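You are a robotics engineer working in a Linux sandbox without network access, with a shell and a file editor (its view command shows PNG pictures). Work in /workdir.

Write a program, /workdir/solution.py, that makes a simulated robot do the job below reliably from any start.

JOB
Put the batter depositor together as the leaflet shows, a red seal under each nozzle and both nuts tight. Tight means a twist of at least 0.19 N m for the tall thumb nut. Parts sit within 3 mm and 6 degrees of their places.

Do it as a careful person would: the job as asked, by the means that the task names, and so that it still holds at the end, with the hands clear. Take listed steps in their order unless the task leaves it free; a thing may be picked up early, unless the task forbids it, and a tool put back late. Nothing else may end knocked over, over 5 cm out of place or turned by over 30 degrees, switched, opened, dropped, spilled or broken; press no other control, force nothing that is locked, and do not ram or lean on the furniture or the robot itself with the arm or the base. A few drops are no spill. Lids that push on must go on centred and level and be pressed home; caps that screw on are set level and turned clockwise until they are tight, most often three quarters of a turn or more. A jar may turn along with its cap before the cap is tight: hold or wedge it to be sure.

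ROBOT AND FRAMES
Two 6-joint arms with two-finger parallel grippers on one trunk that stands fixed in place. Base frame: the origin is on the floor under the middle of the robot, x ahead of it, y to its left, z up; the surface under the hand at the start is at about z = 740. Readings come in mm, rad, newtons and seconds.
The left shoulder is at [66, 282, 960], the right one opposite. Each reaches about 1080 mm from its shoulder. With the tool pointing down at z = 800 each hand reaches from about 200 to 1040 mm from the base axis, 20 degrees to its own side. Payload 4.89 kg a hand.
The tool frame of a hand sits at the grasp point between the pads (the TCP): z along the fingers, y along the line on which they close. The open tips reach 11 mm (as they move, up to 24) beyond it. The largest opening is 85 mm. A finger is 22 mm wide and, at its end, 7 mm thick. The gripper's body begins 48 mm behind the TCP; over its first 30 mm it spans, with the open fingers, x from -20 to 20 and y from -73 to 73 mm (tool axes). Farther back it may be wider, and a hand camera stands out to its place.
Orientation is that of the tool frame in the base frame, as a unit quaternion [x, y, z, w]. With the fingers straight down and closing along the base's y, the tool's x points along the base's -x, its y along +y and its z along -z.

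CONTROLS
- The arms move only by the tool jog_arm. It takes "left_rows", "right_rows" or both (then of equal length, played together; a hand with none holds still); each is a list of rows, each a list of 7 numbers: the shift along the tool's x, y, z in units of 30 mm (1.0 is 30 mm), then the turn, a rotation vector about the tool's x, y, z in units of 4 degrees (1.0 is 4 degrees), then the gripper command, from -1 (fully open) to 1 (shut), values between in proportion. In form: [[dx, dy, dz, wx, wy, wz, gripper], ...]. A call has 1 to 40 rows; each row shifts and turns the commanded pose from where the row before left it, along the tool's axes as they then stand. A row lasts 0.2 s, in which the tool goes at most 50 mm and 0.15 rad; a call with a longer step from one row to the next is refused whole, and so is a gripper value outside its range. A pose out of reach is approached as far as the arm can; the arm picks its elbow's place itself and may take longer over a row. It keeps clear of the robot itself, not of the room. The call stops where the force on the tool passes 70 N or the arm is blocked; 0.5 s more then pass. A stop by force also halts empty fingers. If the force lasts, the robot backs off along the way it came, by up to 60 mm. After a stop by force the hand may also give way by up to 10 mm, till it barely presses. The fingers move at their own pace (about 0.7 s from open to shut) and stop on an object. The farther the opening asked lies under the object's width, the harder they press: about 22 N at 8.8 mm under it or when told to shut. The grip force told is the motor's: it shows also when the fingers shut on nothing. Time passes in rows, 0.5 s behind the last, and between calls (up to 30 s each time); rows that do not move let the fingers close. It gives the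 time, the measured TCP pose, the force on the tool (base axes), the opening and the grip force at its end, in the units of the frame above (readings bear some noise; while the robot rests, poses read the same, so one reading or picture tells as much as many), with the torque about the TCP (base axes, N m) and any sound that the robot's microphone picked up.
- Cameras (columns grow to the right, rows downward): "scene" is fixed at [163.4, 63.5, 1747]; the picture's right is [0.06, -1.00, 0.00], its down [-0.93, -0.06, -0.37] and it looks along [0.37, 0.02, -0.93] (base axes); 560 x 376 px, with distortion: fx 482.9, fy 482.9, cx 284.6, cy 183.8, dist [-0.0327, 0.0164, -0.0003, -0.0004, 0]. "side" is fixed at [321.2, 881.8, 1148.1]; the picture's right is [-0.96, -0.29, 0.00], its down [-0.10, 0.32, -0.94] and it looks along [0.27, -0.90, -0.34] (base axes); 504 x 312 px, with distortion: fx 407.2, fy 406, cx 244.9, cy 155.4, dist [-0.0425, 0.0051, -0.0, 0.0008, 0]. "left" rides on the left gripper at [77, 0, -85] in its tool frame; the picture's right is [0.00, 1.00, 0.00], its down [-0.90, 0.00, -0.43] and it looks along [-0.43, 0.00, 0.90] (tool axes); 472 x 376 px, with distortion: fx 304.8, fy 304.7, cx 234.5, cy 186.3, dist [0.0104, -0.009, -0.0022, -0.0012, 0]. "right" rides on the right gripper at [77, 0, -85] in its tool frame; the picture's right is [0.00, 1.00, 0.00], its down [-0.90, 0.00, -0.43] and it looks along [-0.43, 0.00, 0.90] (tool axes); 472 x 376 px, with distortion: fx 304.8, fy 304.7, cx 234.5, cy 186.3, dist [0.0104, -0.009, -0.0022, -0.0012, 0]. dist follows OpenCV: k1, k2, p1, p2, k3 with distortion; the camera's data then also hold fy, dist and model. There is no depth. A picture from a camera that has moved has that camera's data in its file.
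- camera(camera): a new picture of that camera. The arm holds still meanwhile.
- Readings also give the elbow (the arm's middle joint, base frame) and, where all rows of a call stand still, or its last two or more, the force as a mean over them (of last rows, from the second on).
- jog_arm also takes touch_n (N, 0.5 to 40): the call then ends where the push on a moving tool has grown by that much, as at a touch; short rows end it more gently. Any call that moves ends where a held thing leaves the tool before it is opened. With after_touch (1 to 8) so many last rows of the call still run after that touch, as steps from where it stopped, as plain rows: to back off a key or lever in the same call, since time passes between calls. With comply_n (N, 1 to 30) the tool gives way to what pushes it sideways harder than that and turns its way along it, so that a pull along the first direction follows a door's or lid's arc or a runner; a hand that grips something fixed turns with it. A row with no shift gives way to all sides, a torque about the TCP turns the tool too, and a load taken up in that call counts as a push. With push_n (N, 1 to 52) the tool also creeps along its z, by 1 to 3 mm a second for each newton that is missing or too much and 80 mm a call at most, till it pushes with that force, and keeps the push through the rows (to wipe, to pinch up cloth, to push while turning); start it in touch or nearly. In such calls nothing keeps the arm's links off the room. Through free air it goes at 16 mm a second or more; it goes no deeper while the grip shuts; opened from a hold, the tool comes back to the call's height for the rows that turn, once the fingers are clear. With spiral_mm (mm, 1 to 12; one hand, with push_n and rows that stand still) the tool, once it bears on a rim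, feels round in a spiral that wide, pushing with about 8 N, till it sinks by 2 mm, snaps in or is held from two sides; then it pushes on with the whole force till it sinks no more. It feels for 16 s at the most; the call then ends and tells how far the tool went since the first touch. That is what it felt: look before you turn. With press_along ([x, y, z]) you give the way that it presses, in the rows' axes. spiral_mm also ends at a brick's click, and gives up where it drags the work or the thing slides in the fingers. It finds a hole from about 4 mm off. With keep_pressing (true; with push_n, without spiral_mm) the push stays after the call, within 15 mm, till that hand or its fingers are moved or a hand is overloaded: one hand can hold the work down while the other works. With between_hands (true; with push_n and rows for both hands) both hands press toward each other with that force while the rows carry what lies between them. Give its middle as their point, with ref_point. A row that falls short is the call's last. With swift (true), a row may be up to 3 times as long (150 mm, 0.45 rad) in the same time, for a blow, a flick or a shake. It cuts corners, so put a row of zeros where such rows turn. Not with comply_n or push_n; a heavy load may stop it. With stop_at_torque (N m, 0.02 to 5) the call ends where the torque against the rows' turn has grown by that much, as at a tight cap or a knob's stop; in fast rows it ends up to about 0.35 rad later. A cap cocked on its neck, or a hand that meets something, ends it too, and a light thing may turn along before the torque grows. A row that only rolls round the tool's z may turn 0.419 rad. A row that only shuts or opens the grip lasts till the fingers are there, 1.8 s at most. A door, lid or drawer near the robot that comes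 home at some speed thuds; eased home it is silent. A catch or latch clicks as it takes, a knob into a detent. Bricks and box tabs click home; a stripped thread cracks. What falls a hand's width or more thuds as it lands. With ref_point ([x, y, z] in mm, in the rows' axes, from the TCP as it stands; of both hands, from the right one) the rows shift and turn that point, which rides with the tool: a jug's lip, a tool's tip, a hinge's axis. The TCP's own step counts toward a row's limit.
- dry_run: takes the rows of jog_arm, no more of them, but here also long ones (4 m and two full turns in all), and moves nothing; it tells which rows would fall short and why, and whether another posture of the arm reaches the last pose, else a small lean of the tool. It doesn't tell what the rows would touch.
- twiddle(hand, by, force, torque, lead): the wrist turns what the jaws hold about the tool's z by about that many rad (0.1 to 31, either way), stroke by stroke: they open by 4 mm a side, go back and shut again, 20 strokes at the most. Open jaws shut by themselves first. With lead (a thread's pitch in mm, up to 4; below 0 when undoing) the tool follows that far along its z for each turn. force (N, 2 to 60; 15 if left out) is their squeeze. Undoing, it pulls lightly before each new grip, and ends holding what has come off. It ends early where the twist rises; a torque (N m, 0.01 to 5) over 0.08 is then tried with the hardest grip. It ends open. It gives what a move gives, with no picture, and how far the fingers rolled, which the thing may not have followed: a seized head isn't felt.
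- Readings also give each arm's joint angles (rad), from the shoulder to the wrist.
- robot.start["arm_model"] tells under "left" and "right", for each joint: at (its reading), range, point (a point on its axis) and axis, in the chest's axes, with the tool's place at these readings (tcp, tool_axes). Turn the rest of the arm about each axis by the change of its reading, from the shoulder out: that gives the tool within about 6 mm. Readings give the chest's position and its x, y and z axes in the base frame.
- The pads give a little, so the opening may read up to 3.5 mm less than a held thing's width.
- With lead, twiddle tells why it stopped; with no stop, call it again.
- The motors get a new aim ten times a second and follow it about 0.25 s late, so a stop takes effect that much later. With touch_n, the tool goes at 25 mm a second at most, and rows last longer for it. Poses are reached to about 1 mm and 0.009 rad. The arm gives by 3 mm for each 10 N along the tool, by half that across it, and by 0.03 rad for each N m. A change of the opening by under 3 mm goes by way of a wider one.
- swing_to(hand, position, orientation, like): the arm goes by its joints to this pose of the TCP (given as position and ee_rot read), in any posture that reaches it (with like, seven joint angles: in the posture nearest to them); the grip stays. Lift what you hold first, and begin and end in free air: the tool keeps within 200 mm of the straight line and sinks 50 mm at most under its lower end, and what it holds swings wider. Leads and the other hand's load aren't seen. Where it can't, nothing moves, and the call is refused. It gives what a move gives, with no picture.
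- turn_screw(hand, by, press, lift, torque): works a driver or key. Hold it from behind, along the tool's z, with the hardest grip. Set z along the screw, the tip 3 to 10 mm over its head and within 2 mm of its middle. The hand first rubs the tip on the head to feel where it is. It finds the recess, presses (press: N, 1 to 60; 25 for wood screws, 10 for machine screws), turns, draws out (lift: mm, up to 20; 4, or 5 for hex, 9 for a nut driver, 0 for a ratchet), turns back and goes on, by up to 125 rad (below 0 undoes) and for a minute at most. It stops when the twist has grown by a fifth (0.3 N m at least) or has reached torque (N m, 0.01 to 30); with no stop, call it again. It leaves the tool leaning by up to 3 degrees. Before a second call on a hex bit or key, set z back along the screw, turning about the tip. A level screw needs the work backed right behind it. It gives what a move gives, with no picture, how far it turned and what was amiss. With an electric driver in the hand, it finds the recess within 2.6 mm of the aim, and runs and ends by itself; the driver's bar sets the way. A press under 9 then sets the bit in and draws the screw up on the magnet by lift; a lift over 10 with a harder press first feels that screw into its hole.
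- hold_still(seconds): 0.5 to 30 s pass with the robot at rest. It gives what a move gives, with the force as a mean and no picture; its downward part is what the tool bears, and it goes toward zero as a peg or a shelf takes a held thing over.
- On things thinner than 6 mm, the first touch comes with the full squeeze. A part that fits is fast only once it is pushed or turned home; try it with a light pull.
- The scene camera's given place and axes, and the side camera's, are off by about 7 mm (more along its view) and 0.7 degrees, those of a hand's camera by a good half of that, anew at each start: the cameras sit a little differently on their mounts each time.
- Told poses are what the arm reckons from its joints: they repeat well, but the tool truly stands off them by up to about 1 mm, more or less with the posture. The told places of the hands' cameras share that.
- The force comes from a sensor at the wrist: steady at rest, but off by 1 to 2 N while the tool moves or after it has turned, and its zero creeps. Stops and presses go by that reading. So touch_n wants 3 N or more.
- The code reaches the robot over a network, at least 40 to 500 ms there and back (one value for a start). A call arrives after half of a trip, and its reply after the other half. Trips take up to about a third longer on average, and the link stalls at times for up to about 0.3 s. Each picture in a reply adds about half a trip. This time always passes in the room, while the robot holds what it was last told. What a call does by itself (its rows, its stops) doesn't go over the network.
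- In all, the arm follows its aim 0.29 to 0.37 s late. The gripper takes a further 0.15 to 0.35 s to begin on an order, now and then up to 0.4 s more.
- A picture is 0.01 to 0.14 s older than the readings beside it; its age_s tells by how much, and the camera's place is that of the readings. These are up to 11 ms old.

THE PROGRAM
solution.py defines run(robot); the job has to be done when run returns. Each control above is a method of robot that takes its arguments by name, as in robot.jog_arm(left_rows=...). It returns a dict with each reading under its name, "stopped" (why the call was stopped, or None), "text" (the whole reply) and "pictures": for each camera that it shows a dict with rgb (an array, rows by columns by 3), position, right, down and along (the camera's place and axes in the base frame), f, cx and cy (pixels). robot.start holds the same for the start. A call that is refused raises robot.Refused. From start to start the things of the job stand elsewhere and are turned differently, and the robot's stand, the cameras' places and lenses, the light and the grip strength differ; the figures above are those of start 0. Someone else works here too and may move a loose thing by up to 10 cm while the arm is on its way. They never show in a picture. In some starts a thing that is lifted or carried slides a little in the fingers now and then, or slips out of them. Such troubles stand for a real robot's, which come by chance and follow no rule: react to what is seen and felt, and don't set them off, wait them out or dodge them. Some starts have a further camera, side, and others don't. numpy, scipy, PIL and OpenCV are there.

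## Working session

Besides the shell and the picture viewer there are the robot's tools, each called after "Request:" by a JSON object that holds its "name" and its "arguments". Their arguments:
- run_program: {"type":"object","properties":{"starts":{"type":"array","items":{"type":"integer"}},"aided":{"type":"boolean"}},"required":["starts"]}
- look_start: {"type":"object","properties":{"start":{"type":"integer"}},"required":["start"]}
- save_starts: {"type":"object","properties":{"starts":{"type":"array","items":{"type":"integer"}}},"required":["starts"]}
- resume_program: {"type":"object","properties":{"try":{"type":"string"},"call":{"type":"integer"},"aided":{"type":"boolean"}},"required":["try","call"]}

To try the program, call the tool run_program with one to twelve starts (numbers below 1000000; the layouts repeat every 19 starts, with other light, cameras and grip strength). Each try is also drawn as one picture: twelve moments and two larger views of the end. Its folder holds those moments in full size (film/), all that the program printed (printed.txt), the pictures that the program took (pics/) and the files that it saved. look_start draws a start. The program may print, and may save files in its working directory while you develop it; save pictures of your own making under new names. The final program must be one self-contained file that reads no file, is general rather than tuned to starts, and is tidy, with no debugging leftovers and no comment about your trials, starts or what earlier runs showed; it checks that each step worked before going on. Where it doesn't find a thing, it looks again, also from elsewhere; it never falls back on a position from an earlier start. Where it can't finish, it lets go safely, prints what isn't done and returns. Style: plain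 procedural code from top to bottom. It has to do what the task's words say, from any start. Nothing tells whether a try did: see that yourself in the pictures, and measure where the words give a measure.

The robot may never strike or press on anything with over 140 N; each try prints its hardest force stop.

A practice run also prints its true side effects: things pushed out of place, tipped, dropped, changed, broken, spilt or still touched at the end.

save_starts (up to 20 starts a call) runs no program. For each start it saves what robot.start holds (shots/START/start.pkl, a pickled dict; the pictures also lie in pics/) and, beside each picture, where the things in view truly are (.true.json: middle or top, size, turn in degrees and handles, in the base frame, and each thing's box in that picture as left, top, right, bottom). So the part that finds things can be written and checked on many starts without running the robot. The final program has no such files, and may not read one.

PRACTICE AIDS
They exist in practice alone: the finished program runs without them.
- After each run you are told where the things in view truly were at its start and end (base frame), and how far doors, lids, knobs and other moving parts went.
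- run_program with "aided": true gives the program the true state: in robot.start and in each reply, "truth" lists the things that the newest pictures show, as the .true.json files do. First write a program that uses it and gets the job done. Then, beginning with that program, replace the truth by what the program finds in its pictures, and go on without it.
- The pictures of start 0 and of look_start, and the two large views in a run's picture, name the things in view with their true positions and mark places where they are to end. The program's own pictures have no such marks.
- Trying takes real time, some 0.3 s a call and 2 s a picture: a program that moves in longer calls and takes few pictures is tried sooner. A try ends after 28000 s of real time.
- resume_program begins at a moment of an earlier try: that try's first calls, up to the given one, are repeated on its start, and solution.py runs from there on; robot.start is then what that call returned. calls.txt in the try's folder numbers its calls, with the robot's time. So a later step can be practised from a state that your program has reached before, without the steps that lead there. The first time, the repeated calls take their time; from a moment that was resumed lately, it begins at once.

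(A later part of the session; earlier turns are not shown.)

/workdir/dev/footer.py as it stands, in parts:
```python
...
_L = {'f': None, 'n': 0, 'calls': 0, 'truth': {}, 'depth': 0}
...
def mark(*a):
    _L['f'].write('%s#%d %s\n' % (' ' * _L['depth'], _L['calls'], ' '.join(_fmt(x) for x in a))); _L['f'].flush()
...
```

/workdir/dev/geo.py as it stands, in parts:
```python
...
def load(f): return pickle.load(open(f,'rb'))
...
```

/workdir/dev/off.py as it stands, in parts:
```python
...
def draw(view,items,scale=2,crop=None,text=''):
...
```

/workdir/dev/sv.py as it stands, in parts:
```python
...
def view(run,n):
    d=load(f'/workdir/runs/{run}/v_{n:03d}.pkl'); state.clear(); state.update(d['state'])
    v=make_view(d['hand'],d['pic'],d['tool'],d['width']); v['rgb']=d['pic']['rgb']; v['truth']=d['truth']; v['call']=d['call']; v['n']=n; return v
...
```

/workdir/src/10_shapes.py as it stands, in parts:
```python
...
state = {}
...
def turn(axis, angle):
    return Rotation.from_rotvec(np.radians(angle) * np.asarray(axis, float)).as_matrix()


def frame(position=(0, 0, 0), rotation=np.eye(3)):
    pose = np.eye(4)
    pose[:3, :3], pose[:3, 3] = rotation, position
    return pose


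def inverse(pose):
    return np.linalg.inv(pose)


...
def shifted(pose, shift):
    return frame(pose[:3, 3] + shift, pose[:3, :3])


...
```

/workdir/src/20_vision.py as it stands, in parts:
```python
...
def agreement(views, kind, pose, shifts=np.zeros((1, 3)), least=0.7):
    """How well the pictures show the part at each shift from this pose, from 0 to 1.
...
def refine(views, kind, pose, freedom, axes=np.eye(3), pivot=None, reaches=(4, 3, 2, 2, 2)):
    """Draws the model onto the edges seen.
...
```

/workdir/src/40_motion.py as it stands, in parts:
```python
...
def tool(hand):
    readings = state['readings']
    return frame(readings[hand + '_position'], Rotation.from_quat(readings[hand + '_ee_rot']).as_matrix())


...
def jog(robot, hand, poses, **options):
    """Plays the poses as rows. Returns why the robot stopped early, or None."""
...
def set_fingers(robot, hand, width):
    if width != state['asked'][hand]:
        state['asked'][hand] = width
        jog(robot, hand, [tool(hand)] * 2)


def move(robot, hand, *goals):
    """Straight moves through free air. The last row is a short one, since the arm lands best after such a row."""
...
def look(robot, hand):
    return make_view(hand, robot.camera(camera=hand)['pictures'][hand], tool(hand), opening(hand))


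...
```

```bash
cd /workdir && cat src/50_task.py; cat dev/build.sh dev/footer.py dev/trace.py dev/off.py dev/sv.py
```

```text
# ---------------------------------------------------------------- picking up

# Where a part is gripped: its width there, and the finger tips' place in the part's frame.
GRIPS = {'valve': (14, (-30, 0, 1.5)), 'pin': (16, (0, 0, 19.5)), 'seal': (30, (0, 0, 1.5)),
         'nozzle': (23.6, (0, 0, 5)), 'plate': (38, (0, 0, 1.5)), 'nut': (26, (0, 0, 13))}
SPARE = 16.0


def grasp_pose(kind, pose, yaw, pitch):
    width, tips = GRIPS[kind]
    if kind not in PROFILES:
        yaw += heading(pose[:3, 0])
    rotation = pointing(yaw, pitch)
    raised = 11 * abs(np.sin(np.radians(pitch)))
    return frame(apply(pose, tips) + Z * raised - rotation[:, 2] * tip_reach(width), rotation)


def plan_grasp(thing):
    """The hand, yaw and pitch that take this thing with the most room to spare, after their cost."""
    kind, pose, points = thing['kind'], thing['pose'], obstacles(but=thing)
    options = []
    for hand, yaw, pitch in itertools.product(('right',) if kind == 'valve' else HANDS,
                                              range(-180, 180, 15 if kind in PROFILES else 180), (0, 8, 16, 24)):
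        grasp = grasp_pose(kind, pose, yaw, pitch)
        if reachable(hand, grasp) and reachable(hand, shifted(grasp, 50 * Z)):
            gap = clearance(grasp, GRIPS[kind][0] + SPARE, points)
            cost = (3 * max(15 - gap, 0) + 20 * max(4 - gap, 0) + 1.5 * pitch
                    + abs(wrapped(heading(-grasp[:3, 0]) + 60 * SIDE[hand])) / 20
                    - SIDE[hand] * np.clip(pose[1, 3] - state['body'][1, 3], -150, 150) / 15)
            options.append((cost, hand, yaw, pitch))
    if not options:
        raise RuntimeError(f'the {kind} is out of reach')
    return min(options)


def locate(view, kind, pose):
    pose, _ = best_match([view], kind, [pose], grid(X, 9, Y, 9, 1), 0.4)
    pose = refine([view], kind, pose, FLAT)
    return pose, agreement([view], kind, pose, least=0.4)[0]


def pick(robot, kind):
    loose = [thing for thing in state['things'] if thing['kind'] == kind]
    if not loose:
        raise RuntimeError(f'no loose {kind} is in sight')
    (_, hand, yaw, pitch), thing = min(((plan_grasp(thing), thing) for thing in loose), key=lambda item: item[0])
    width = GRIPS[kind][0]
    make_way(robot, hand)
    state['asked'][hand] = width + SPARE
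    travel(robot, hand, shifted(grasp_pose(kind, thing['pose'], yaw, pitch), 45 * Z))
    pose, score = locate(look(robot, hand), kind, thing['pose'])
    if score < 0.45:
        raise RuntimeError(f'the {kind} is not where it was')
    thing['pose'] = pose
    grasp = grasp_pose(kind, pose, yaw, pitch)
    move(robot, hand, shifted(grasp, 36 * Z))
    if feel(robot, hand, grasp, 6, 4):
        raise RuntimeError(f'the fingers met something beside the {kind}')
    set_fingers(robot, hand, 0)
    if not width - 5 < opening(hand) < width + 2:
        raise RuntimeError(f'the fingers missed the {kind}')
    held = inverse(tool(hand)) @ pose
    held[1, 3] = 0
    state['held'][hand] = {'kind': kind, 'pose': held}
    state['things'] = [other for other in state['things'] if other is not thing]
    check_hold(look(robot, hand))
    return hand


def check_hold(view):
    held = state['held'][view['hand']]
    kind, pose = held['kind'], view['tool'] @ held['pose']
    freedom = np.array([1, 0.3, 1, 0, 1, 0] if kind in PROFILES else [1, 0.5, 1, 0, 1, 0.5])
    pose = refine([view], kind, pose, freedom, view['tool'][:3, :3], apply(pose, GRIPS[kind][1]))
    return inverse(view['tool']) @ pose, held['pose'], agreement([view], kind, pose, least=0.3)[0]


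def check_body(view):
    pose, _ = best_match([view], 'mouths', [state['body']], grid(X, 4, Y, 4, 1), 0.25)
    pose[2, 3] = state['calibrated'][view['hand']]
    pose = refine([view], 'mouths', pose, np.array([2, 2, 0, 0, 0, 0.1]))
    return pose, agreement([view], 'mouths', pose, least=0.25)[0]


def place(robot, hand, kind, seat, depth):
    held = state['held'][hand]
    spins = [frame(rotation=turn(Z, a)) for a in {'valve': (0,), 'plate': (0, 180)}.get(kind, range(0, 360, 1))]
    seat = min((seat @ spin for spin in spins),
               key=lambda s: -SIDE[hand] * (s @ inverse(held['pose']))[0, 0])
    body = state['body']
    way = body[:3, 0] if kind == 'valve' else -Z
    offset = {'valve': (-60, 50, 80), 'plate': (0, 50, 65)}.get(kind, (0, 0, depth + 42))
    travel(robot, hand, body @ shifted(seat, offset) @ inverse(held['pose']))
    view = look(robot, hand)
    inhand = check_hold(view)[0]
    if kind not in PROFILES:
        held['pose'] = inhand
    if kind == 'pin':
        hole, score = locate(view, 'pin hole', body @ frame([PIN_HOLE, 0, 62]))
        goal = shifted(body @ seat, hole[:3, 3] - apply(body, [PIN_HOLE, 0, 62]))
    else:
        state['body'] = check_body(view)[0]
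        goal = state['body'] @ seat
    if kind == 'nut':
        locate(view, 'stud', goal)
    goal = goal @ inverse(held['pose'])
    if kind == 'valve':
        move(robot, hand, shifted(goal, -way * (depth + 15) + 80 * Z), shifted(goal, -way * (depth + 15)), shifted(goal, -way * (depth + 5)))
        feel(robot, hand, shifted(goal, -way * (depth - 15)), 4)
        feel(robot, hand, shifted(goal, -way * (depth - 155)), 6, 5)
    else:
        move(robot, hand, shifted(goal, Z * (depth + 20)), shifted(goal, Z * (depth + 4)))
        feel(robot, hand, shifted(goal, -2 * Z), 5)
    mark('seat', kind, inverse(state['body']) @ tool(hand) @ held['pose'])
    look(robot, hand)
    if kind == 'nut':
        for _ in range(5):
            reply = note(robot.twiddle(hand=hand, by=31, force=15, torque=0.25, lead=1.0))
            state['asked'][hand] = opening(hand)
            mark('nut', inverse(state['body']) @ tool(hand) @ held['pose'])
            look(robot, hand)
            if reply['stopped'] or 'twist' in reply['text']:
                break
    set_fingers(robot, hand, GRIPS[kind][0] + 12)
    state['held'][hand] = None
    move(robot, hand, shifted(tool(hand), 50 * Z))
    view = look(robot, hand)
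    if kind == 'valve':
        pusher = frame(apply(state['body'], [-154 - 11, 0, 52 + tip_reach(0)]), tool(hand)[:3, :3])
        state['asked'][hand] = 4
        move(robot, hand, shifted(pusher, -way * (depth - 155 + 12) + 50 * Z), shifted(pusher, -way * (depth - 155 + 12)))
        feel(robot, hand, shifted(pusher, -way * 6), 6, 5)
        feel(robot, hand, shifted(pusher, way * 1.5), 4)
        mark('pushed', inverse(state['body']) @ tool(hand))
        move(robot, hand, shifted(tool(hand), -way * 8), shifted(tool(hand), -way * 8 + 70 * Z))
        view = look(robot, hand)
    state['fitted'].append((kind, seat))
    if kind == 'nozzle':
        state['covered'].add(seat[0, 3])
    mark('after', inverse(state['body']) @ locate(view, kind, state['body'] @ seat)[0])


def run(robot):
    state.update(readings=dict(robot.start), mount={hand: np.eye(4) for hand in HANDS}, calibrated={},
                 wood={hand: [] for hand in HANDS}, asked={hand: 85 for hand in HANDS},
                 held={hand: None for hand in HANDS}, things=[], body=None, fitted=[], covered=set())
    survey(robot)
    steps = ([('valve', 0, BORE_FLOOR, 276), ('pin', PIN_HOLE, PIN_SEAT, 17)] + [('seal', x, DECK, 16) for x in PORTS]
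             + [('nozzle', x, NOZZLE_SEAT, 8) for x in PORTS[::-1]] + [('plate', 0, PLATE_SEAT, 35)]
             + [('nut', x, NUT_SEAT, 15) for x in STUDS])
    for kind, x, z, depth in steps:
        place(robot, pick(robot, kind), kind, frame([x, 0, z]), depth)
    for hand in HANDS:
        park(robot, hand)
#!/bin/bash
cd /workdir
cat src/[0-9]*.py > solution.py
if [ "$1" = dev ]; then cat $2 dev/trace.py dev/footer.py >> solution.py; fi
python3 -c "import solution"


# ======================= development tracing (not part of the final program)
import pickle as _pk, time as _tm, traceback as _tb
_L = {'f': None, 'n': 0, 'calls': 0, 'truth': {}, 'depth': 0}
def _fmt(a):
    if isinstance(a, np.ndarray) and a.shape == (4, 4):
        R = a[:3, :3]
        s = 1 if R[2, 2] > 0 else -1
        return '<%.1f %.1f %.1f y%.1f z(%.1f %.1f)%s>' % (*a[:3, 3], heading(s * R[:, 0]), *np.degrees(np.arcsin(np.clip(R[:2, 2], -1, 1))), '' if s > 0 else 'v')
    if isinstance(a, np.ndarray): return str(np.round(a, 1).tolist()) if a.size < 8 else 'arr%s' % (a.shape,)
    if isinstance(a, dict):
        if 'told' in a: return 'v%d' % a.get('n', -1)
        if 'kind' in a: return a['kind'] + _fmt(a['pose'])
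        return 'dict'
    if isinstance(a, (list, tuple)): return '[' + ' '.join(_fmt(x) for x in a[:7]) + ']'
    if isinstance(a, (float, np.floating)): return '%.2f' % a
    if isinstance(a, _Proxy): return ''
    return str(a)
def mark(*a):
    _L['f'].write('%s#%d %s\n' % (' ' * _L['depth'], _L['calls'], ' '.join(_fmt(x) for x in a))); _L['f'].flush()
_STD = ('clock', 'left_', 'right_', 'chest', 'left joints', 'right joints', 'truth')
class _Proxy:
    def __init__(s, r): s.r = r; s.start = r.start; s.Refused = r.Refused
    def __getattr__(s, name):
        def f(**kw):
            rep = getattr(s.r, name)(**kw); _L['calls'] += 1
            if name == 'camera':
                _L['pic'] = rep['pictures'][kw['camera']]; _L['tr'] = rep.get('truth')
                for t in rep.get('truth') or []:
                    key = (t['name'], tuple(t['centre']), t['tilt'])
                    if key not in _L['truth']:
                        _L['truth'][key] = 1
                        if _L['n'] >= 12: mark('TRUTH', t['name'], np.array(t['centre']), t['yaw'], 'tilt', t['tilt'])
            else:
                h = kw.get('hand') or ('left' if 'left_rows' in kw else 'right')
                extra = [l for l in rep['text'].split('\n') if not l.startswith(_STD)]
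                opt = {k: v for k, v in kw.items() if not k.endswith('rows')}
                if h + '_position' in rep:
                    mark('~' if not (opt or extra) else '+', name if name != 'jog_arm' else '', h[0], len(kw.get(h + '_rows', [])), str(opt or ''), frame(rep[h + '_position'], Rotation.from_quat(rep[h + '_ee_rot']).as_matrix()), 'F', str(rep[h + '_force']), 'T', str(rep[h + '_wrist_torque']), 'w', str(rep[h + '_width']), str(rep[h + '_finger_force']), 't', str(rep['clock']), ' | '.join(extra))
            return rep
        return f
_look = look
def look(robot, hand):
    v = _look(robot, hand); v['n'] = _L['n']; _L['n'] += 1
    st = {k: x for k, x in state.items() if k != 'readings'}
    _pk.dump({'hand': hand, 'pic': _L['pic'], 'tool': v['tool'], 'width': opening(hand), 'state': st, 'truth': _L['tr'], 'call': _L['calls']}, open('v_%03d.pkl' % v['n'], 'wb'))
    return v
def _trace(name, enter):
    g = globals()[name]
    def f(*a, **kw):
        if enter: mark('>', name, *a, *kw.values()); _L['depth'] += 1
        try:
            r = g(*a, **kw)
        except Exception as e:
            mark('!', name, repr(e)); raise
        finally:
            _L['depth'] -= enter
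        if not enter: mark(name, *a, *kw.values(), '->', r)
        elif r is not None: mark('<', name, r)
        return r
    globals()[name] = f
for _n in TRACE_IN.split():
    if _n in globals(): _trace(_n, 1)
for _n in TRACE_OUT.split():
    if _n in globals(): _trace(_n, 0)
_run = run
def run(robot):
    _L['f'] = open('log.txt', 'w')
    try:
        (globals().get('experiment') or _run)(_Proxy(robot))
    except Exception:
        mark(_tb.format_exc()); print(_tb.format_exc()[-600:])
    mark('cpu', _tm.process_time())
TRACE_IN = 'survey pick place'
TRACE_OUT = 'solve_mount plan_grasp locate check_hold check_body find_leaflet'
import glob, json, pickle, sys, time
src=''.join(open(f).read() for f in sorted(glob.glob('/workdir/src/[0-9]*.py')))
exec(compile(src,'sol','exec'))
np.set_printoptions(suppress=True, precision=2, linewidth=200)
from geo import load, cat
NM={'depositor body':'body','slide valve':'valve','stop pin':'pin','red seal':'seal','steel nozzle':'nozzle','clamp plate':'plate','tall thumb nut':'nut','pin block':'block'}
def truth(s):
    T={}
    for f in glob.glob(f'/workdir/shots/{s}/pics/*.true.json'):
        for t in json.load(open(f))['things']: T[(NM.get(t['name'],t['name']),tuple(t['centre']))]=t
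    return [(n,np.array(c),t['yaw']) for (n,c),t in T.items()]
def reset():
    state.clear(); state.update(mount={h:np.eye(4) for h in HANDS},calibrated={},wood={h:[] for h in HANDS},covered=set())
def oldview(f,h):
    d=load(f);S=d['S']
    v=make_view(h,d['pic'],frame(S[h+'_position'],Rotation.from_quat(S[h+'_ee_rot']).as_matrix()),S[h+'_width']); v['rgb']=d['pic']['rgb']; return v
def draw(view,items,scale=2,crop=None,text=''):
    im=cv2.resize(view['rgb'][...,::-1],None,fx=scale,fy=scale,interpolation=cv2.INTER_CUBIC)
    for c in cv2.findContours((view['free']<.5).astype(np.uint8),cv2.RETR_LIST,cv2.CHAIN_APPROX_SIMPLE)[0]: cv2.polylines(im,[((c+.5)*scale).astype(np.int32)],True,(120,60,0))
    Q=[]
    for kind,pose in items:
        q=(project(view,outline(view,kind,pose)[0])+.5)*scale-.5;Q+=list(q)
        for x,y in q.round().astype(int): cv2.rectangle(im,(x,y),(x+(scale>2),y+(scale>2)),(0,255,0),-1)
    if crop:
        c=np.mean(Q,0) if Q else (0,0); im=cv2.getRectSubPix(im,(crop,crop),(round(c[0])-.5,round(c[1])-.5))
    im=im[::-1,::-1].copy()
    cv2.putText(im,text,(3,12),0,0.42,(0,0,0),3);cv2.putText(im,text,(3,12),0,0.42,(0,255,255))
    return im
from off import *
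def view(run,n):
    d=load(f'/workdir/runs/{run}/v_{n:03d}.pkl'); state.clear(); state.update(d['state'])
    v=make_view(d['hand'],d['pic'],d['tool'],d['width']); v['rgb']=d['pic']['rgb']; v['truth']=d['truth']; v['call']=d['call']; v['n']=n; return v
if __name__=='__main__':
    run=sys.argv[1]; cols=int(sys.argv[2]); sc=float(sys.argv[3]); I=[]
    for n in map(int,sys.argv[4:]):
        v=view(run,n); h=state['held'][v['hand']]
        I.append(draw(v,[(h['kind'],v['tool']@h['pose'])] if h else [],sc,text='v%d #%d'%(n,v['call'])))
    cv2.imwrite('/workdir/dev/a.png',cat(I,cols))
```

View /workdir/start0/pics/000_scene.png

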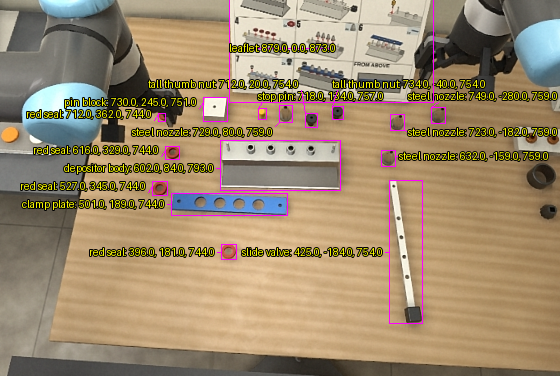

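```bash
cd /workdir && ls runs/008_start0 | head -20; ls runs; grep -v ' ~ ' runs/008_start0/log.txt | cut -c1-260 | tail -75
```

```text
calls.txt
film
film.png
log.txt
pics
printed.txt
solution.py
v_000.pkl
v_001.pkl
v_002.pkl
v_003.pkl
v_004.pkl
v_005.pkl
v_006.pkl
v_007.pkl
v_008.pkl
v_009.pkl
v_010.pkl
v_011.pkl
v_012.pkl
002_start1
003_start0
004_start0
005_start0
006_start0
007_start1
007_start10
007_start11
007_start12
007_start15
007_start16
007_start17
007_start18
007_start2
007_start3
007_start5
007_start8
008_start0
 #211 locate v79 plate <501.8 189.8 740.0 y91.2 z(0.0 0.0)> -> [<501.3 190.1 740.0 y91.0 z(0.0 0.0)> 0.91]
 #213 +  l 9 {'touch_n': 6} <500.6 190.5 764.2 y-89.2 z(0.1 -0.4)v> F [0.1, -0.4, 0.5] T [0.05, 0.0, 0.02] w 53.6 0.0 t 451.3 
 #215 check_hold v80 -> [<-0.5 0.3 24.9 y179.8 z(-0.5 0.1)v> <-0.2 0.0 24.3 y179.8 z(-0.4 0.1)v> 0.99]
#215 < pick left
#215 > place  left plate <0.0 0.0 83.0 y0.0 z(0.0 0.0)> 35
 #217 TRUTH clamp plate [553.0, 80.0, 892.0] -87.00 tilt 0
 #217 check_hold v81 -> [<0.0 -0.0 24.4 y179.5 z(0.1 0.1)v> <-0.2 0.0 24.3 y179.8 z(-0.4 0.1)v> 0.63]
 #217 check_body v81 -> [<603.2 84.7 739.7 y92.6 z(0.0 0.0)> 0.87]
 #219 +  l 16 {'touch_n': 5} <603.0 84.8 849.6 y-87.7 z(0.3 -0.2)v> F [-0.3, 0.1, 0.4] T [-0.03, -0.02, 0.03] w 38.1 21.9 t 465.1 stopped in row 16 (left hand): TOUCH
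 #219 seat plate <0.0 0.1 85.6 y0.2 z(0.2 0.2)>
 #220 TRUTH steel nozzle [602.0, 105.0, 839.0] -137.00 tilt 0
 #220 TRUTH clamp plate [603.0, 84.0, 830.0] -88.00 tilt 1
 #223 locate v83 plate <603.2 84.7 822.7 y92.6 z(0.0 0.0)> -> [<603.0 83.9 822.7 y92.9 z(0.0 0.0)> 0.59]
 #223 after <-0.8 0.2 83.0 y0.3 z(0.0 0.0)>
#223 > pick  nut
 #223 plan_grasp nut<713.1 21.4 740.0 y0.0 z(0.0 0.0)> -> [-4.22 right 60 0]
 #223 plan_grasp nut<734.4 -38.0 740.0 y1.3 z(0.0 0.0)> -> [-8.18 right 60 0]
 #226 locate v84 nut <734.4 -38.0 740.0 y1.3 z(0.0 0.0)> -> [<733.9 -39.3 740.0 y1.2 z(0.0 0.0)> 0.89]
 #228 +  r 8 {'touch_n': 6} <733.6 -39.0 776.7 y60.4 z(0.1 -0.2)v> F [0.2, -1.0, -0.2] T [0.15, 0.03, 0.0] w 42.4 0.0 t 485.5 
 #230 TRUTH tall thumb nut [733.0, -39.0, 754.0] 89.00 tilt 0
 #230 check_hold v85 -> [<-0.1 0.1 36.7 y59.2 z(-0.5 -0.2)v> <0.0 0.0 36.6 y59.2 z(0.1 -0.2)v> 0.78]
#230 < pick right
#230 > place  right nut <-110.0 0.0 91.0 y0.0 z(0.0 0.0)> 15
 #232 TRUTH tall thumb nut [608.0, -25.0, 902.0] 121.00 tilt 0
 #232 check_hold v86 -> [<0.0 0.2 36.8 y59.2 z(-0.4 -0.2)v> <0.0 0.0 36.6 y59.2 z(0.1 -0.2)v> 0.86]
 #232 check_body v86 -> [<602.2 84.3 740.2 y92.6 z(0.0 0.0)> 0.62]
 #232 locate v86 stud <607.1 -25.6 831.2 y33.6 z(0.0 0.0)> -> [<607.2 -28.1 831.2 y33.6 z(0.0 0.0)> 0.87]
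 #234 +  r 8 {'touch_n': 5} <607.1 -26.0 874.8 y92.8 z(-0.1 -0.1)v> F [0.1, -0.6, 0.4] T [0.06, 0.01, 0.01] w 25.9 21.8 t 496.2 stopped in row 7 (right hand): TOUCH
 #234 seat nut <-110.5 0.1 97.9 y-59.0 z(-0.0 -0.3)>
 #235 TRUTH tall thumb nut [607.0, -26.0, 852.0] 121.00 tilt 0
 #236 + twiddle r 0 {'hand': 'right', 'by': 31, 'force': 15, 'torque': 0.25, 'lead': 1.0} <607.4 -25.5 871.9 y-127.3 z(-0.1 0.1)v> F [4.2, 0.0, -14.3] T [-0.3, 0.63, -0.16] w 38.7 0.1 t 563.5 fingers rolled: 19.548 | strokes: 7
 #236 nut <-109.8 -0.2 95.0 y80.9 z(0.1 0.0)>
 #237 TRUTH tall thumb nut [607.0, -26.0, 849.0] 81.00 tilt 0
 #238 + twiddle r 0 {'hand': 'right', 'by': 31, 'force': 15, 'torque': 0.25, 'lead': 1.0} <607.1 -26.1 869.3 y-127.1 z(0.6 0.4)v> F [4.3, 0.0, -14.7] T [-0.27, 0.62, -0.16] w 38.7 0.0 t 627.9 fingers rolled: 15.708 | strokes: 6
 #238 nut <-110.3 -0.3 92.5 y81.1 z(-0.2 0.7)>
 #239 TRUTH clamp plate [603.0, 83.0, 830.0] -88.00 tilt 1
 #239 TRUTH tall thumb nut [607.0, -26.0, 846.0] -100.00 tilt 0
 #240 + twiddle r 0 {'hand': 'right', 'by': 31, 'force': 15, 'torque': 0.25, 'lead': 1.0} <606.9 -26.3 866.8 y-126.8 z(0.7 -0.2)v> F [4.0, 0.1, -14.5] T [-0.33, 0.56, -0.16] w 38.7 0.1 t 692.1 fingers rolled: 15.708 | strokes: 6
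 #240 nut <-110.8 -0.2 90.0 y81.4 z(0.4 0.8)>
 #241 TRUTH steel nozzle [605.0, 20.0, 840.0] 17.00 tilt 5
 #241 TRUTH clamp plate [603.0, 83.0, 835.0] -88.00 tilt 5
 #241 TRUTH tall thumb nut [607.0, -26.0, 844.0] 80.00 tilt 0
 #242 + twiddle r 0 {'hand': 'right', 'by': 31, 'force': 15, 'torque': 0.25, 'lead': 1.0} <607.3 -25.9 865.3 y9.4 z(1.0 -0.1)v> F [1.2, 0.1, -5.6] T [-0.14, 0.16, -0.08] w 39.2 0.0 t 752.0 fingers rolled: 9.652 | strokes: 6 | stopped: the twist at the wrist ro
 #242 nut <-110.4 -0.8 88.5 y-142.4 z(-0.0 1.1)>
 #243 TRUTH steel nozzle [605.0, 20.0, 840.0] 17.00 tilt 4
 #243 TRUTH clamp plate [603.0, 83.0, 840.0] -88.00 tilt 9
 #243 TRUTH tall thumb nut [607.0, -26.0, 842.0] -94.00 tilt 0
 #246 locate v92 nut <607.1 -25.6 831.2 y33.6 z(0.0 0.0)> -> [<605.4 -26.0 831.2 y33.0 z(0.0 0.0)> 0.58]
 #246 after <-110.4 1.8 91.0 y-59.5 z(0.0 0.0)>
#246 > pick  nut
 #246 plan_grasp nut<713.1 21.4 740.0 y0.0 z(0.0 0.0)> -> [-4.19 right 60 0]
 #248 locate v93 nut <713.1 21.4 740.0 y0.0 z(0.0 0.0)> -> [<712.4 20.1 740.0 y0.2 z(0.0 0.0)> 0.84]
 #250 +  r 9 {'touch_n': 6} <712.1 20.2 776.8 y60.1 z(-0.3 -0.3)v> F [0.7, 0.4, -0.4] T [-0.07, 0.11, -0.01] w 42.4 0.2 t 766.2 
 #252 check_hold v94 -> [<-0.3 0.3 36.8 y59.9 z(-0.3 0.1)v> <-0.4 0.0 36.7 y59.9 z(0.5 0.1)v> 0.80]
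#252 < pick right
#252 > place  right nut <110.0 0.0 91.0 y0.0 z(0.0 0.0)> 15
 #254 TRUTH tall thumb nut [597.0, 194.0, 902.0] 104.00 tilt 0
 #254 check_hold v95 -> [<-0.6 0.0 37.1 y59.9 z(0.1 0.1)v> <-0.4 0.0 36.7 y59.9 z(0.5 0.1)v> 0.72]
 #254 check_body v95 -> [<603.1 84.2 740.2 y92.6 z(0.0 0.0)> 0.80]
 #254 locate v95 stud <598.1 194.1 831.2 y32.6 z(0.0 0.0)> -> [<598.6 200.8 831.2 y32.6 z(0.0 0.0)> 0.73]
 #256 +  r 11 {'touch_n': 5} <599.0 192.9 889.4 y92.3 z(-0.2 -0.4)v> F [-0.1, 0.1, -0.8] T [-0.02, -0.01, 0.01] w 24.8 22.1 t 776.5 stopped in row 4 (right hand): TOUCH
 #256 seat nut <108.9 -0.6 112.5 y-60.2 z(-0.1 -0.1)>
 #257 TRUTH steel nozzle [605.0, 19.0, 840.0] 17.00 tilt 6
 #257 TRUTH steel nozzle [604.0, 62.0, 839.0] -5.00 tilt 1
 #257 TRUTH clamp plate [604.0, 83.0, 840.0] -88.00 tilt 9
 #257 TRUTH tall thumb nut [599.0, 192.0, 876.0] 107.00 tilt 8
 #258 + twiddle r 0 {'hand': 'right', 'by': 31, 'force': 15, 'torque': 0.25, 'lead': 1.0} <598.8 193.1 887.1 y72.3 z(-0.2 -0.9)v> F [0.3, 0.1, -1.7] T [-0.05, 0.04, -0.01] w 0.0 18.4 t 799.6 fingers rolled: 3.491 | strokes: 2 | stopped: the grip shut on nothin
 #258 nut <108.8 -0.6 110.2 y-80.1 z(0.5 0.0)>
 #259 TRUTH steel nozzle [605.0, 19.0, 841.0] 17.00 tilt 7
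 #259 TRUTH steel nozzle [600.0, 147.0, 839.0] -13.00 tilt 0
 #259 TRUTH clamp plate [604.0, 82.0, 840.0] -88.00 tilt 9
 #259 TRUTH tall thumb nut [767.0, 163.0, 752.0] -78.00 tilt 74
 #262 locate v98 nut <598.1 194.1 831.2 y32.6 z(0.0 0.0)> -> [<593.4 193.2 831.2 y32.7 z(0.0 0.0)> 0.31]
 #262 after <109.3 4.8 91.0 y-59.8 z(0.0 0.0)>
#263 cpu 37.83
```

```bash
cd /workdir && ls runs/008_start0/pics | wc -l; ls runs/008_start0/film; cd dev && python3 sv.py 008_start0 2 1.5 81 83 86 87; python3 - <<'E'
from sv import *
v=view('008_start0',83)
for t in v['truth']: print(t)
E
grep -E '^#[0-9]+ > ' ../runs/008_start0/log.txt | cut -c1-40 | tr '\n' ';'; grep -E '#(24|60|61) ' ../runs/008_start0/log.txt | cut -c1-200
```

```text
206
00_0s.png
01_26s.png
02_55s.png
03_82s.png
04_105s.png
05_159s.png
06_213s.png
07_269s.png
08_339s.png
09_420s.png
10_628s.png
11_810s.png
{'name': 'depositor body', 'centre': [602.0, 84.0, 793.0], 'size': [264.0, 116.0, 106.0], 'yaw': -88.0, 'tilt': 0, 'foot_top_z': [740.0, 846.0]}
{'name': 'slide valve', 'centre': [602.0, 83.0, 804.0], 'size': [306.0, 26.0, 28.0], 'yaw': -88.0, 'tilt': 0, 'foot_top_z': [790.0, 818.0]}
{'name': 'stop pin', 'centre': [596.0, 221.0, 801.0], 'size': [16.0, 16.0, 35.0], 'yaw': -87.0, 'tilt': 0, 'foot_top_z': [784.0, 819.0]}
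{'name': 'red seal', 'centre': [602.0, 105.0, 816.0], 'size': [30.0, 30.0, 8.0], 'yaw': 91.0, 'tilt': 0, 'foot_top_z': [812.0, 820.0]}
{'name': 'steel nozzle', 'centre': [605.0, 21.0, 839.0], 'size': [32.0, 32.0, 38.0], 'yaw': 17.0, 'tilt': 0, 'foot_top_z': [820.0, 858.0]}
{'name': 'red seal', 'centre': [600.0, 147.0, 816.0], 'size': [30.0, 30.0, 8.0], 'yaw': 43.0, 'tilt': 0, 'foot_top_z': [812.0, 820.0]}
{'name': 'steel nozzle', 'centre': [600.0, 146.0, 839.0], 'size': [32.0, 32.0, 38.0], 'yaw': -13.0, 'tilt': 0, 'foot_top_z': [820.0, 858.0]}
{'name': 'red seal', 'centre': [603.0, 63.0, 816.0], 'size': [30.0, 30.0, 8.0], 'yaw': -158.0, 'tilt': 0, 'foot_top_z': [812.0, 820.0]}
{'name': 'steel nozzle', 'centre': [602.0, 105.0, 839.0], 'size': [32.0, 32.0, 38.0], 'yaw': -137.0, 'tilt': 0, 'foot_top_z': [820.0, 858.0]}
{'name': 'red seal', 'centre': [605.0, 21.0, 816.0], 'size': [30.0, 30.0, 8.0], 'yaw': 108.0, 'tilt': 0, 'foot_top_z': [812.0, 820.0]}
{'name': 'steel nozzle', 'centre': [604.0, 62.0, 839.0], 'size': [32.0, 32.0, 38.0], 'yaw': -4.0, 'tilt': 0, 'foot_top_z': [820.0, 858.0]}
{'name': 'clamp plate', 'centre': [603.0, 84.0, 830.0], 'size': [248.0, 38.0, 8.0], 'yaw': -88.0, 'tilt': 1, 'foot_top_z': [823.0, 836.0]}
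{'name': 'tall thumb nut', 'centre': [734.0, -40.0, 754.0], 'size': [26.0, 26.0, 28.0], 'yaw': 89.0, 'tilt': 0, 'foot_top_z': [740.0, 768.0]}
{'name': 'tall thumb nut', 'centre': [712.0, 20.0, 754.0], 'size': [26.0, 26.0, 28.0], 'yaw': 71.0, 'tilt': 0, 'foot_top_z': [740.0, 768.0]}
{'name': 'pin block', 'centre': [730.0, 245.0, 751.0], 'size': [50.0, 50.0, 22.0], 'yaw': -90.0, 'tilt': 0, 'foot_top_z': [740.0, 762.0]}
{'name': 'leaflet', 'centre': [879.0, 0.0, 873.0], 'size': [420.0, 193.0, 265.0], 'yaw': -90.0, 'tilt': 0, 'foot_top_z': [740.0, 1005.0]}
#0 > survey ;#60 > pick  valve;#66 > place  right valve <0.0 0.0 50.0 y;#80 > pick  pin;#87 > place  left pin <137.0 0.0 45.0 y0;#95 > pick  seal;#101 > place  left seal <-63.0 0.0 72.0 ;#109 > pick  seal;#115 > place  left seal <-21.0 0.0 72.0 ;#123 > pick  seal;#129 > place  left seal <21.0 0.0 72.0 y;#137 > pick  seal;#143 > place  left seal <63.0 0.0 72.0 y;#151 > pick  nozzle;#158 > place  right nozzle <63.0 0.0 80.;#166 > pick  nozzle;#172 > place  right nozzle <21.0 0.0 80.;#180 > pick  nozzle;#186 > place  right nozzle <-21.0 0.0 80;#194 > pick  nozzle;#200 > place  right nozzle <-63.0 0.0 80;#208 > pick  plate;#215 > place  left plate <0.0 0.0 83.0 y;#223 > pick  nut;#230 > place  right nut <-110.0 0.0 91.0;#246 > pick  nut;#252 > place  right nut <110.0 0.0 91.0 ; #60 solve_mount right [v20 v21 v22 v23 v24 v25 v26] <602.7 85.0 739.7 y92.6 z(0.0 0.0)> -> [0.23 <602.5 84.4 740.2 y92.6 z(0.0 0.0)>]
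 #60 find_leaflet [v2 v3 v8 v9] -> [<783.2 -0.6 742.0 y-0.1 z(-55.0 0.1)> 0.84]
#60 > pick  valve
 #60 plan_grasp valve<425.5 -183.3 740.0 y6.8 z(0.0 0.0)> -> [-7.34 right 0 0]
 #61 ~  r 23  <397.2 -187.4 810.4 y7.1 z(0.2 0.2)v> F [-0.9, 1.0, 0.4] T [-0.12, -0.13, 0.02] w 29.6 0.1 t 146.2 
```

View /workdir/dev/a.png

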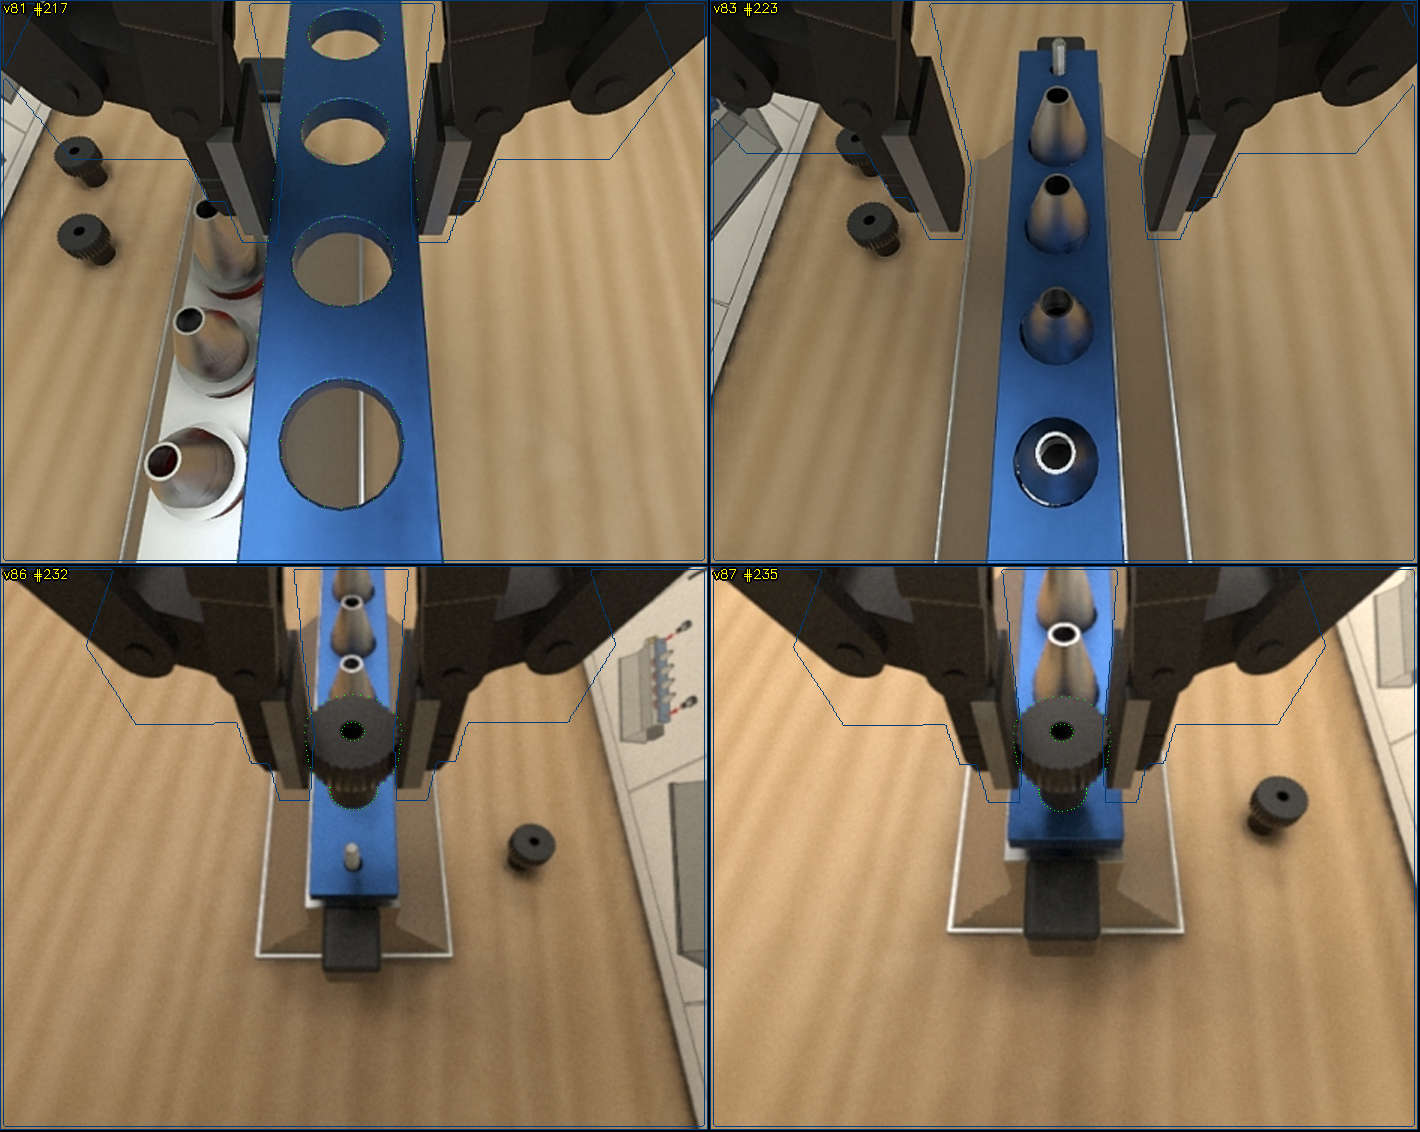

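```bash
cd /workdir && sed -n 214,221p runs/008_start0/calls.txt | cut -c1-150; cat > dev/x1.py <<'E'


def restore(robot, run, n):
    import pickle
    state.update(pickle.load(open(f'/workdir/runs/{run}/v_{n:03d}.pkl', 'rb'))['state'])
    state['readings'] = dict(robot.start)


def experiment(robot):
    restore(robot, '008_start0', 82)
    hand = 'left'
    held = state['held'][hand]
    def show(tag):
        look(robot, hand)
        mark(tag, inverse(state['body']) @ tool(hand) @ held['pose'], str([(t['centre'], t['foot_top_z']) for t in _L['tr'] if t['name'] == 'clamp plate']))
    show('touch')
    for n in (6, 12, 25):
        jog(robot, hand, [tool(hand)] * 4, push_n=n)
        show('push %d' % n)
    set_fingers(robot, hand, 50)
    state['held'][hand] = None
    move(robot, hand, shifted(tool(hand), 50 * Z))
    show('free')
E
dev/build.sh dev dev/x1.py
```

```text
214 453.7 s jog_arm
215 454.0 s camera
216 458.3 s jog_arm
217 458.6 s camera
218 460.9 s jog_arm
219 465.1 s jog_arm
220 465.4 s camera
221 467.1 s jog_arm
```

Request:
{"name": "resume_program", "arguments": {"try": "008_start0", "call": 219, "aided": true}}

```text
start 0: the program ran to its end; ended at 477 s after 10 calls; force stops 0; side effects: none; picture: runs/009_start0/film.png
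truly, at the start (base frame, mm): depositor body middle [602.0, 84.0, 793.0], turned -88.0 degrees; slide valve middle [425.0, -184.0, 754.0], turned -173.0 degrees; stop pin middle [718.0, 134.0, 757.0], turned -59.0 degrees; red seal middle [527.0, 345.0, 744.0], turned 88.0 degrees; steel nozzle middle [729.0, 80.0, 759.0], turned -15.0 degrees; red seal middle [396.0, 181.0, 744.0], turned 67.0 degrees; steel nozzle middle [632.0, -159.0, 759.0], turned -46.0 degrees; red seal middle [616.0, 329.0, 744.0], turned -127.0 degrees; steel nozzle middle [723.0, -182.0, 759.0], turned -170.0 degrees; red seal middle [712.0, 362.0, 744.0], turned 131.0 degrees; steel nozzle middle [749.0, -280.0, 759.0], turned -36.0 degrees; clamp plate middle [501.0, 189.0, 744.0], turned -89.0 degrees; tall thumb nut middle [734.0, -40.0, 754.0], turned 89.0 degrees; tall thumb nut middle [712.0, 20.0, 754.0], turned 71.0 degrees; pin block middle [730.0, 245.0, 751.0], turned -90.0 degrees; leaflet middle [879.0, 0.0, 873.0], turned -90.0 degrees
truly, at the end (base frame, mm): depositor body middle [602.0, 84.0, 793.0], turned -88.0 degrees; slide valve middle [602.0, 83.0, 804.0], turned -88.0 degrees; stop pin middle [596.0, 221.0, 801.0], turned -87.0 degrees; red seal middle [602.0, 105.0, 816.0], turned 91.0 degrees; steel nozzle middle [605.0, 21.0, 839.0], turned 17.0 degrees; red seal middle [600.0, 147.0, 816.0], turned 43.0 degrees; steel nozzle middle [600.0, 146.0, 839.0], turned -13.0 degrees; red seal middle [603.0, 63.0, 816.0], turned -158.0 degrees; steel nozzle middle [602.0, 105.0, 839.0], turned -137.0 degrees; red seal middle [605.0, 21.0, 816.0], turned 108.0 degrees; steel nozzle middle [604.0, 62.0, 839.0], turned -4.0 degrees; clamp plate middle [603.0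, 83.0, 830.0], turned -88.0 degrees; tall thumb nut middle [734.0, -40.0, 754.0], turned 89.0 degrees; tall thumb nut middle [712.0, 20.0, 754.0], turned 71.0 degrees; pin block middle [730.0, 245.0, 751.0], turned -90.0 degrees; leaflet middle [879.0, 0.0, 873.0], turned -90.0 degrees
```

```bash
cd /workdir; cut -c1-250 runs/009_start0/log.txt
```

```text
#1 touch <0.2 -0.0 86.0 y0.0 z(0.1 0.2)> [([603.0, 84.0, 830.0], [823.0, 836.0])]
#2 +  l 4 {'push_n': 6} <603.1 84.9 849.9 y-87.9 z(0.2 -0.1)v> F [-0.9, 0.5, 4.6] T [-0.01, 0.04, 0.02] w 38.1 22.1 t 467.3 
#3 push 6 <0.2 -0.0 85.9 y0.0 z(0.1 0.2)> [([603.0, 84.0, 830.0], [823.0, 836.0])]
#4 +  l 4 {'push_n': 12} <603.1 84.9 849.9 y-87.9 z(0.2 -0.1)v> F [-2.0, 1.3, 9.3] T [-0.02, 0.11, 0.03] w 38.1 22.0 t 469.4 
#5 push 12 <0.2 -0.0 85.9 y0.0 z(0.1 0.2)> [([603.0, 84.0, 830.0], [823.0, 836.0])]
#6 +  l 4 {'push_n': 25} <603.3 84.3 841.7 y-87.7 z(0.4 -0.2)v> F [-3.1, -0.6, 14.0] T [-0.04, 0.1, 0.07] w 38.1 21.3 t 471.6 
#7 push 25 <-0.5 -0.3 77.7 y0.2 z(0.3 0.3)> [([603.0, 83.0, 830.0], [823.0, 836.0])]
#8 ~  l 2  <603.3 84.3 841.8 y-87.7 z(0.4 -0.2)v> F [0.0, -0.3, 0.1] T [0.04, -0.01, 0.0] w 50.4 0.0 t 474.6 
#9 ~  l 5  <602.9 84.4 885.6 y-87.7 z(0.4 0.3)v> F [0.3, 0.1, -1.0] T [-0.01, 0.05, -0.03] w 50.4 0.1 t 476.6 
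#10 free <-0.2 0.1 121.6 y0.2 z(-0.2 0.3)> [([603.0, 83.0, 830.0], [823.0, 836.0])]
#10 cpu 1.11
```

```bash
cd /workdir/dev && python3 - <<'E'
from sv import *
I=[]
for run,n in (('009_start0',0),('009_start0',4)):
    v=view(run,n)
    p=state['body']@frame([0,0,86])
    p=refine([v],'plate',p,np.array([3,3,3,2,2,2.]),state['body'][:3,:3])
    q=inverse(state['body'])@p
    print(q[:3,3],Rotation.from_matrix(q[:3,:3]).as_rotvec(degrees=True),agreement([v],'plate',p,least=.3))
    im=draw(v,[],3); I.append(im[:,400:1020])
cv2.imwrite('a.png',cat(I,2))
E
```

```text
[-0.37 -0.6  86.02] [-0.77  0.43 -0.1 ] [0.53]
[ 0.36 -0.2  86.64] [ 0.42 -1.37  0.28] [0.61]
```

View /workdir/dev/a.png

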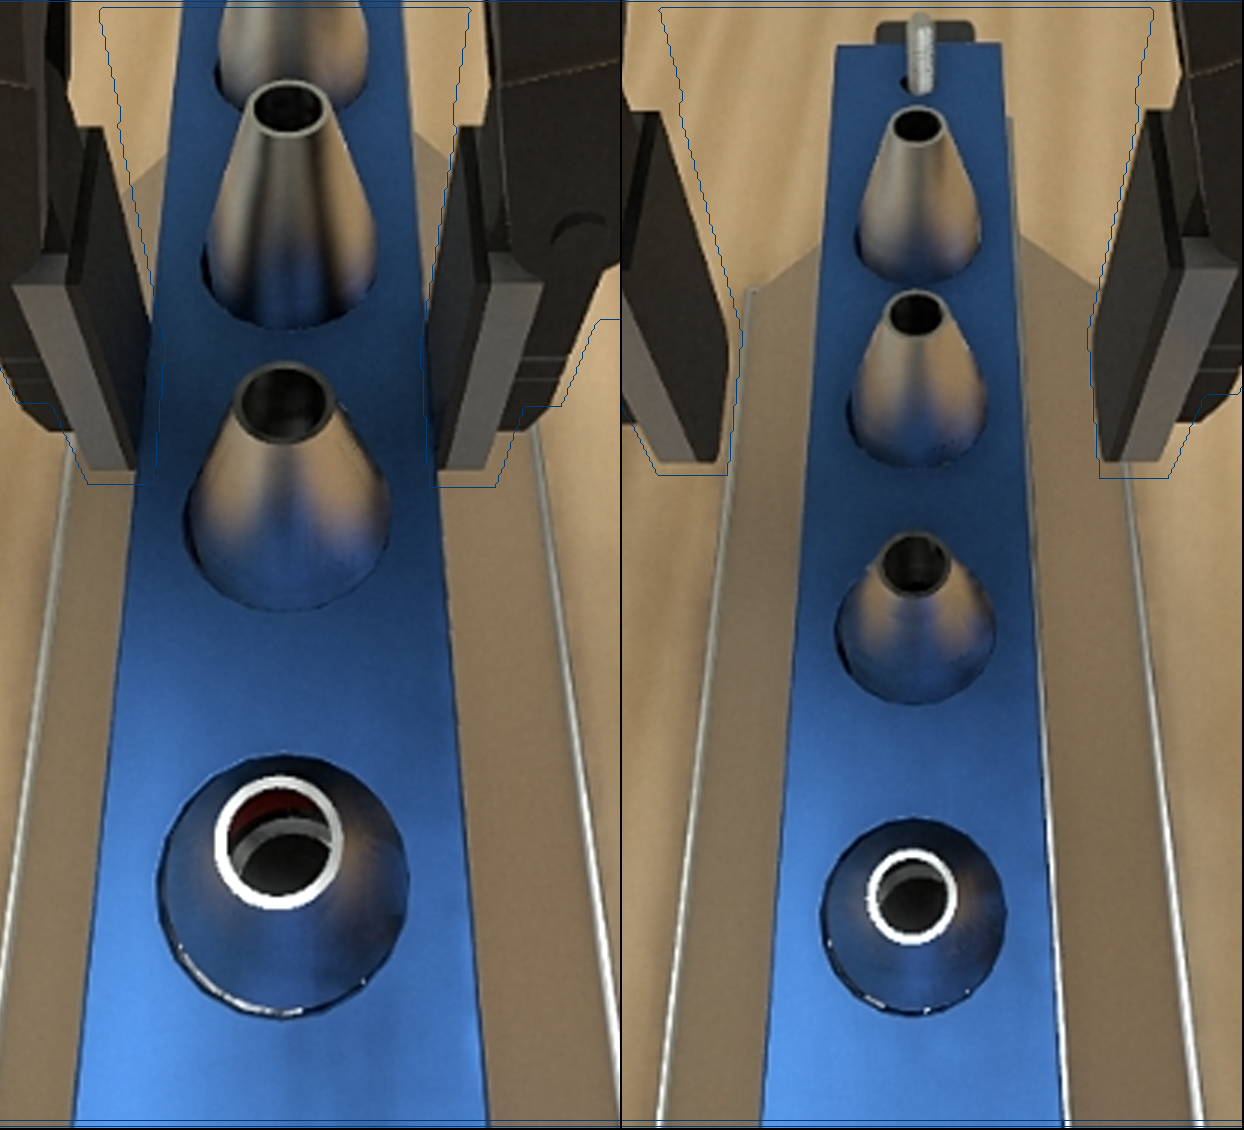

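```bash
cd /workdir && python3 - <<'E'
s=open('dev/x1.py').read()
s=s.replace("""    for n in (6, 12, 25):
        jog(robot, hand, [tool(hand)] * 4, push_n=n)
        show('push %d' % n)
""","""    for tag, d in (('yaw+', frame(rotation=turn(Z, 1.2))), ('yaw-', frame(rotation=turn(Z, -1.2))), ('x+', frame(1.5 * X)), ('x-', frame(-1.5 * X)), ('y+', frame(1.5 * Y)), ('y-', frame(-1.5 * Y))):
        t = tool(hand)
        jog(robot, hand, [t @ d] * 3 + [t] * 2, push_n=4)
        show(tag)
""")
open('dev/x1.py','w').write(s)
E
dev/build.sh dev dev/x1.py
```

```text
(no output)
```

Request:
{"name": "resume_program", "arguments": {"try": "008_start0", "call": 219, "aided": true}}

```text
start 0: the program ran to its end; ended at 484 s after 16 calls; force stops 0; side effects: none; picture: runs/010_start0/film.png
truly, at the start (base frame, mm): depositor body middle [602.0, 84.0, 793.0], turned -88.0 degrees; slide valve middle [425.0, -184.0, 754.0], turned -173.0 degrees; stop pin middle [718.0, 134.0, 757.0], turned -59.0 degrees; red seal middle [527.0, 345.0, 744.0], turned 88.0 degrees; steel nozzle middle [729.0, 80.0, 759.0], turned -15.0 degrees; red seal middle [396.0, 181.0, 744.0], turned 67.0 degrees; steel nozzle middle [632.0, -159.0, 759.0], turned -46.0 degrees; red seal middle [616.0, 329.0, 744.0], turned -127.0 degrees; steel nozzle middle [723.0, -182.0, 759.0], turned -170.0 degrees; red seal middle [712.0, 362.0, 744.0], turned 131.0 degrees; steel nozzle middle [749.0, -280.0, 759.0], turned -36.0 degrees; clamp plate middle [501.0, 189.0, 744.0], turned -89.0 degrees; tall thumb nut middle [734.0, -40.0, 754.0], turned 89.0 degrees; tall thumb nut middle [712.0, 20.0, 754.0], turned 71.0 degrees; pin block middle [730.0, 245.0, 751.0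], turned -90.0 degrees; leaflet middle [879.0, 0.0, 873.0], turned -90.0 degrees
truly, at the end (base frame, mm): depositor body middle [602.0, 84.0, 793.0], turned -88.0 degrees; slide valve middle [602.0, 83.0, 804.0], turned -88.0 degrees; stop pin middle [596.0, 221.0, 801.0], turned -87.0 degrees; steel nozzle middle [605.0, 21.0, 839.0], turned 18.0 degrees; red seal middle [600.0, 147.0, 816.0], turned 43.0 degrees; steel nozzle middle [600.0, 146.0, 839.0], turned -13.0 degrees; steel nozzle middle [602.0, 105.0, 839.0], turned -137.0 degrees; steel nozzle middle [604.0, 63.0, 839.0], turned -5.0 degrees; clamp plate middle [603.0, 84.0, 828.0], turned -88.0 degrees; tall thumb nut middle [734.0, -40.0, 754.0], turned 89.0 degrees; tall thumb nut middle [712.0, 20.0, 754.0], turned 71.0 degrees; pin block middle [730.0, 245.0, 751.0], turned -90.0 degrees; leaflet middle [879.0, 0.0, 873.0], turned -90.0 degrees; grinding cone middle [525.0, -510.0, 751.0], turned -90.0 degrees; flour drawer middle [542.0, -606.0, 760.0], turned -84.0 degrees; grinding ring middle [605.0, -500.0, 755.0], turned -90.0 degrees
```

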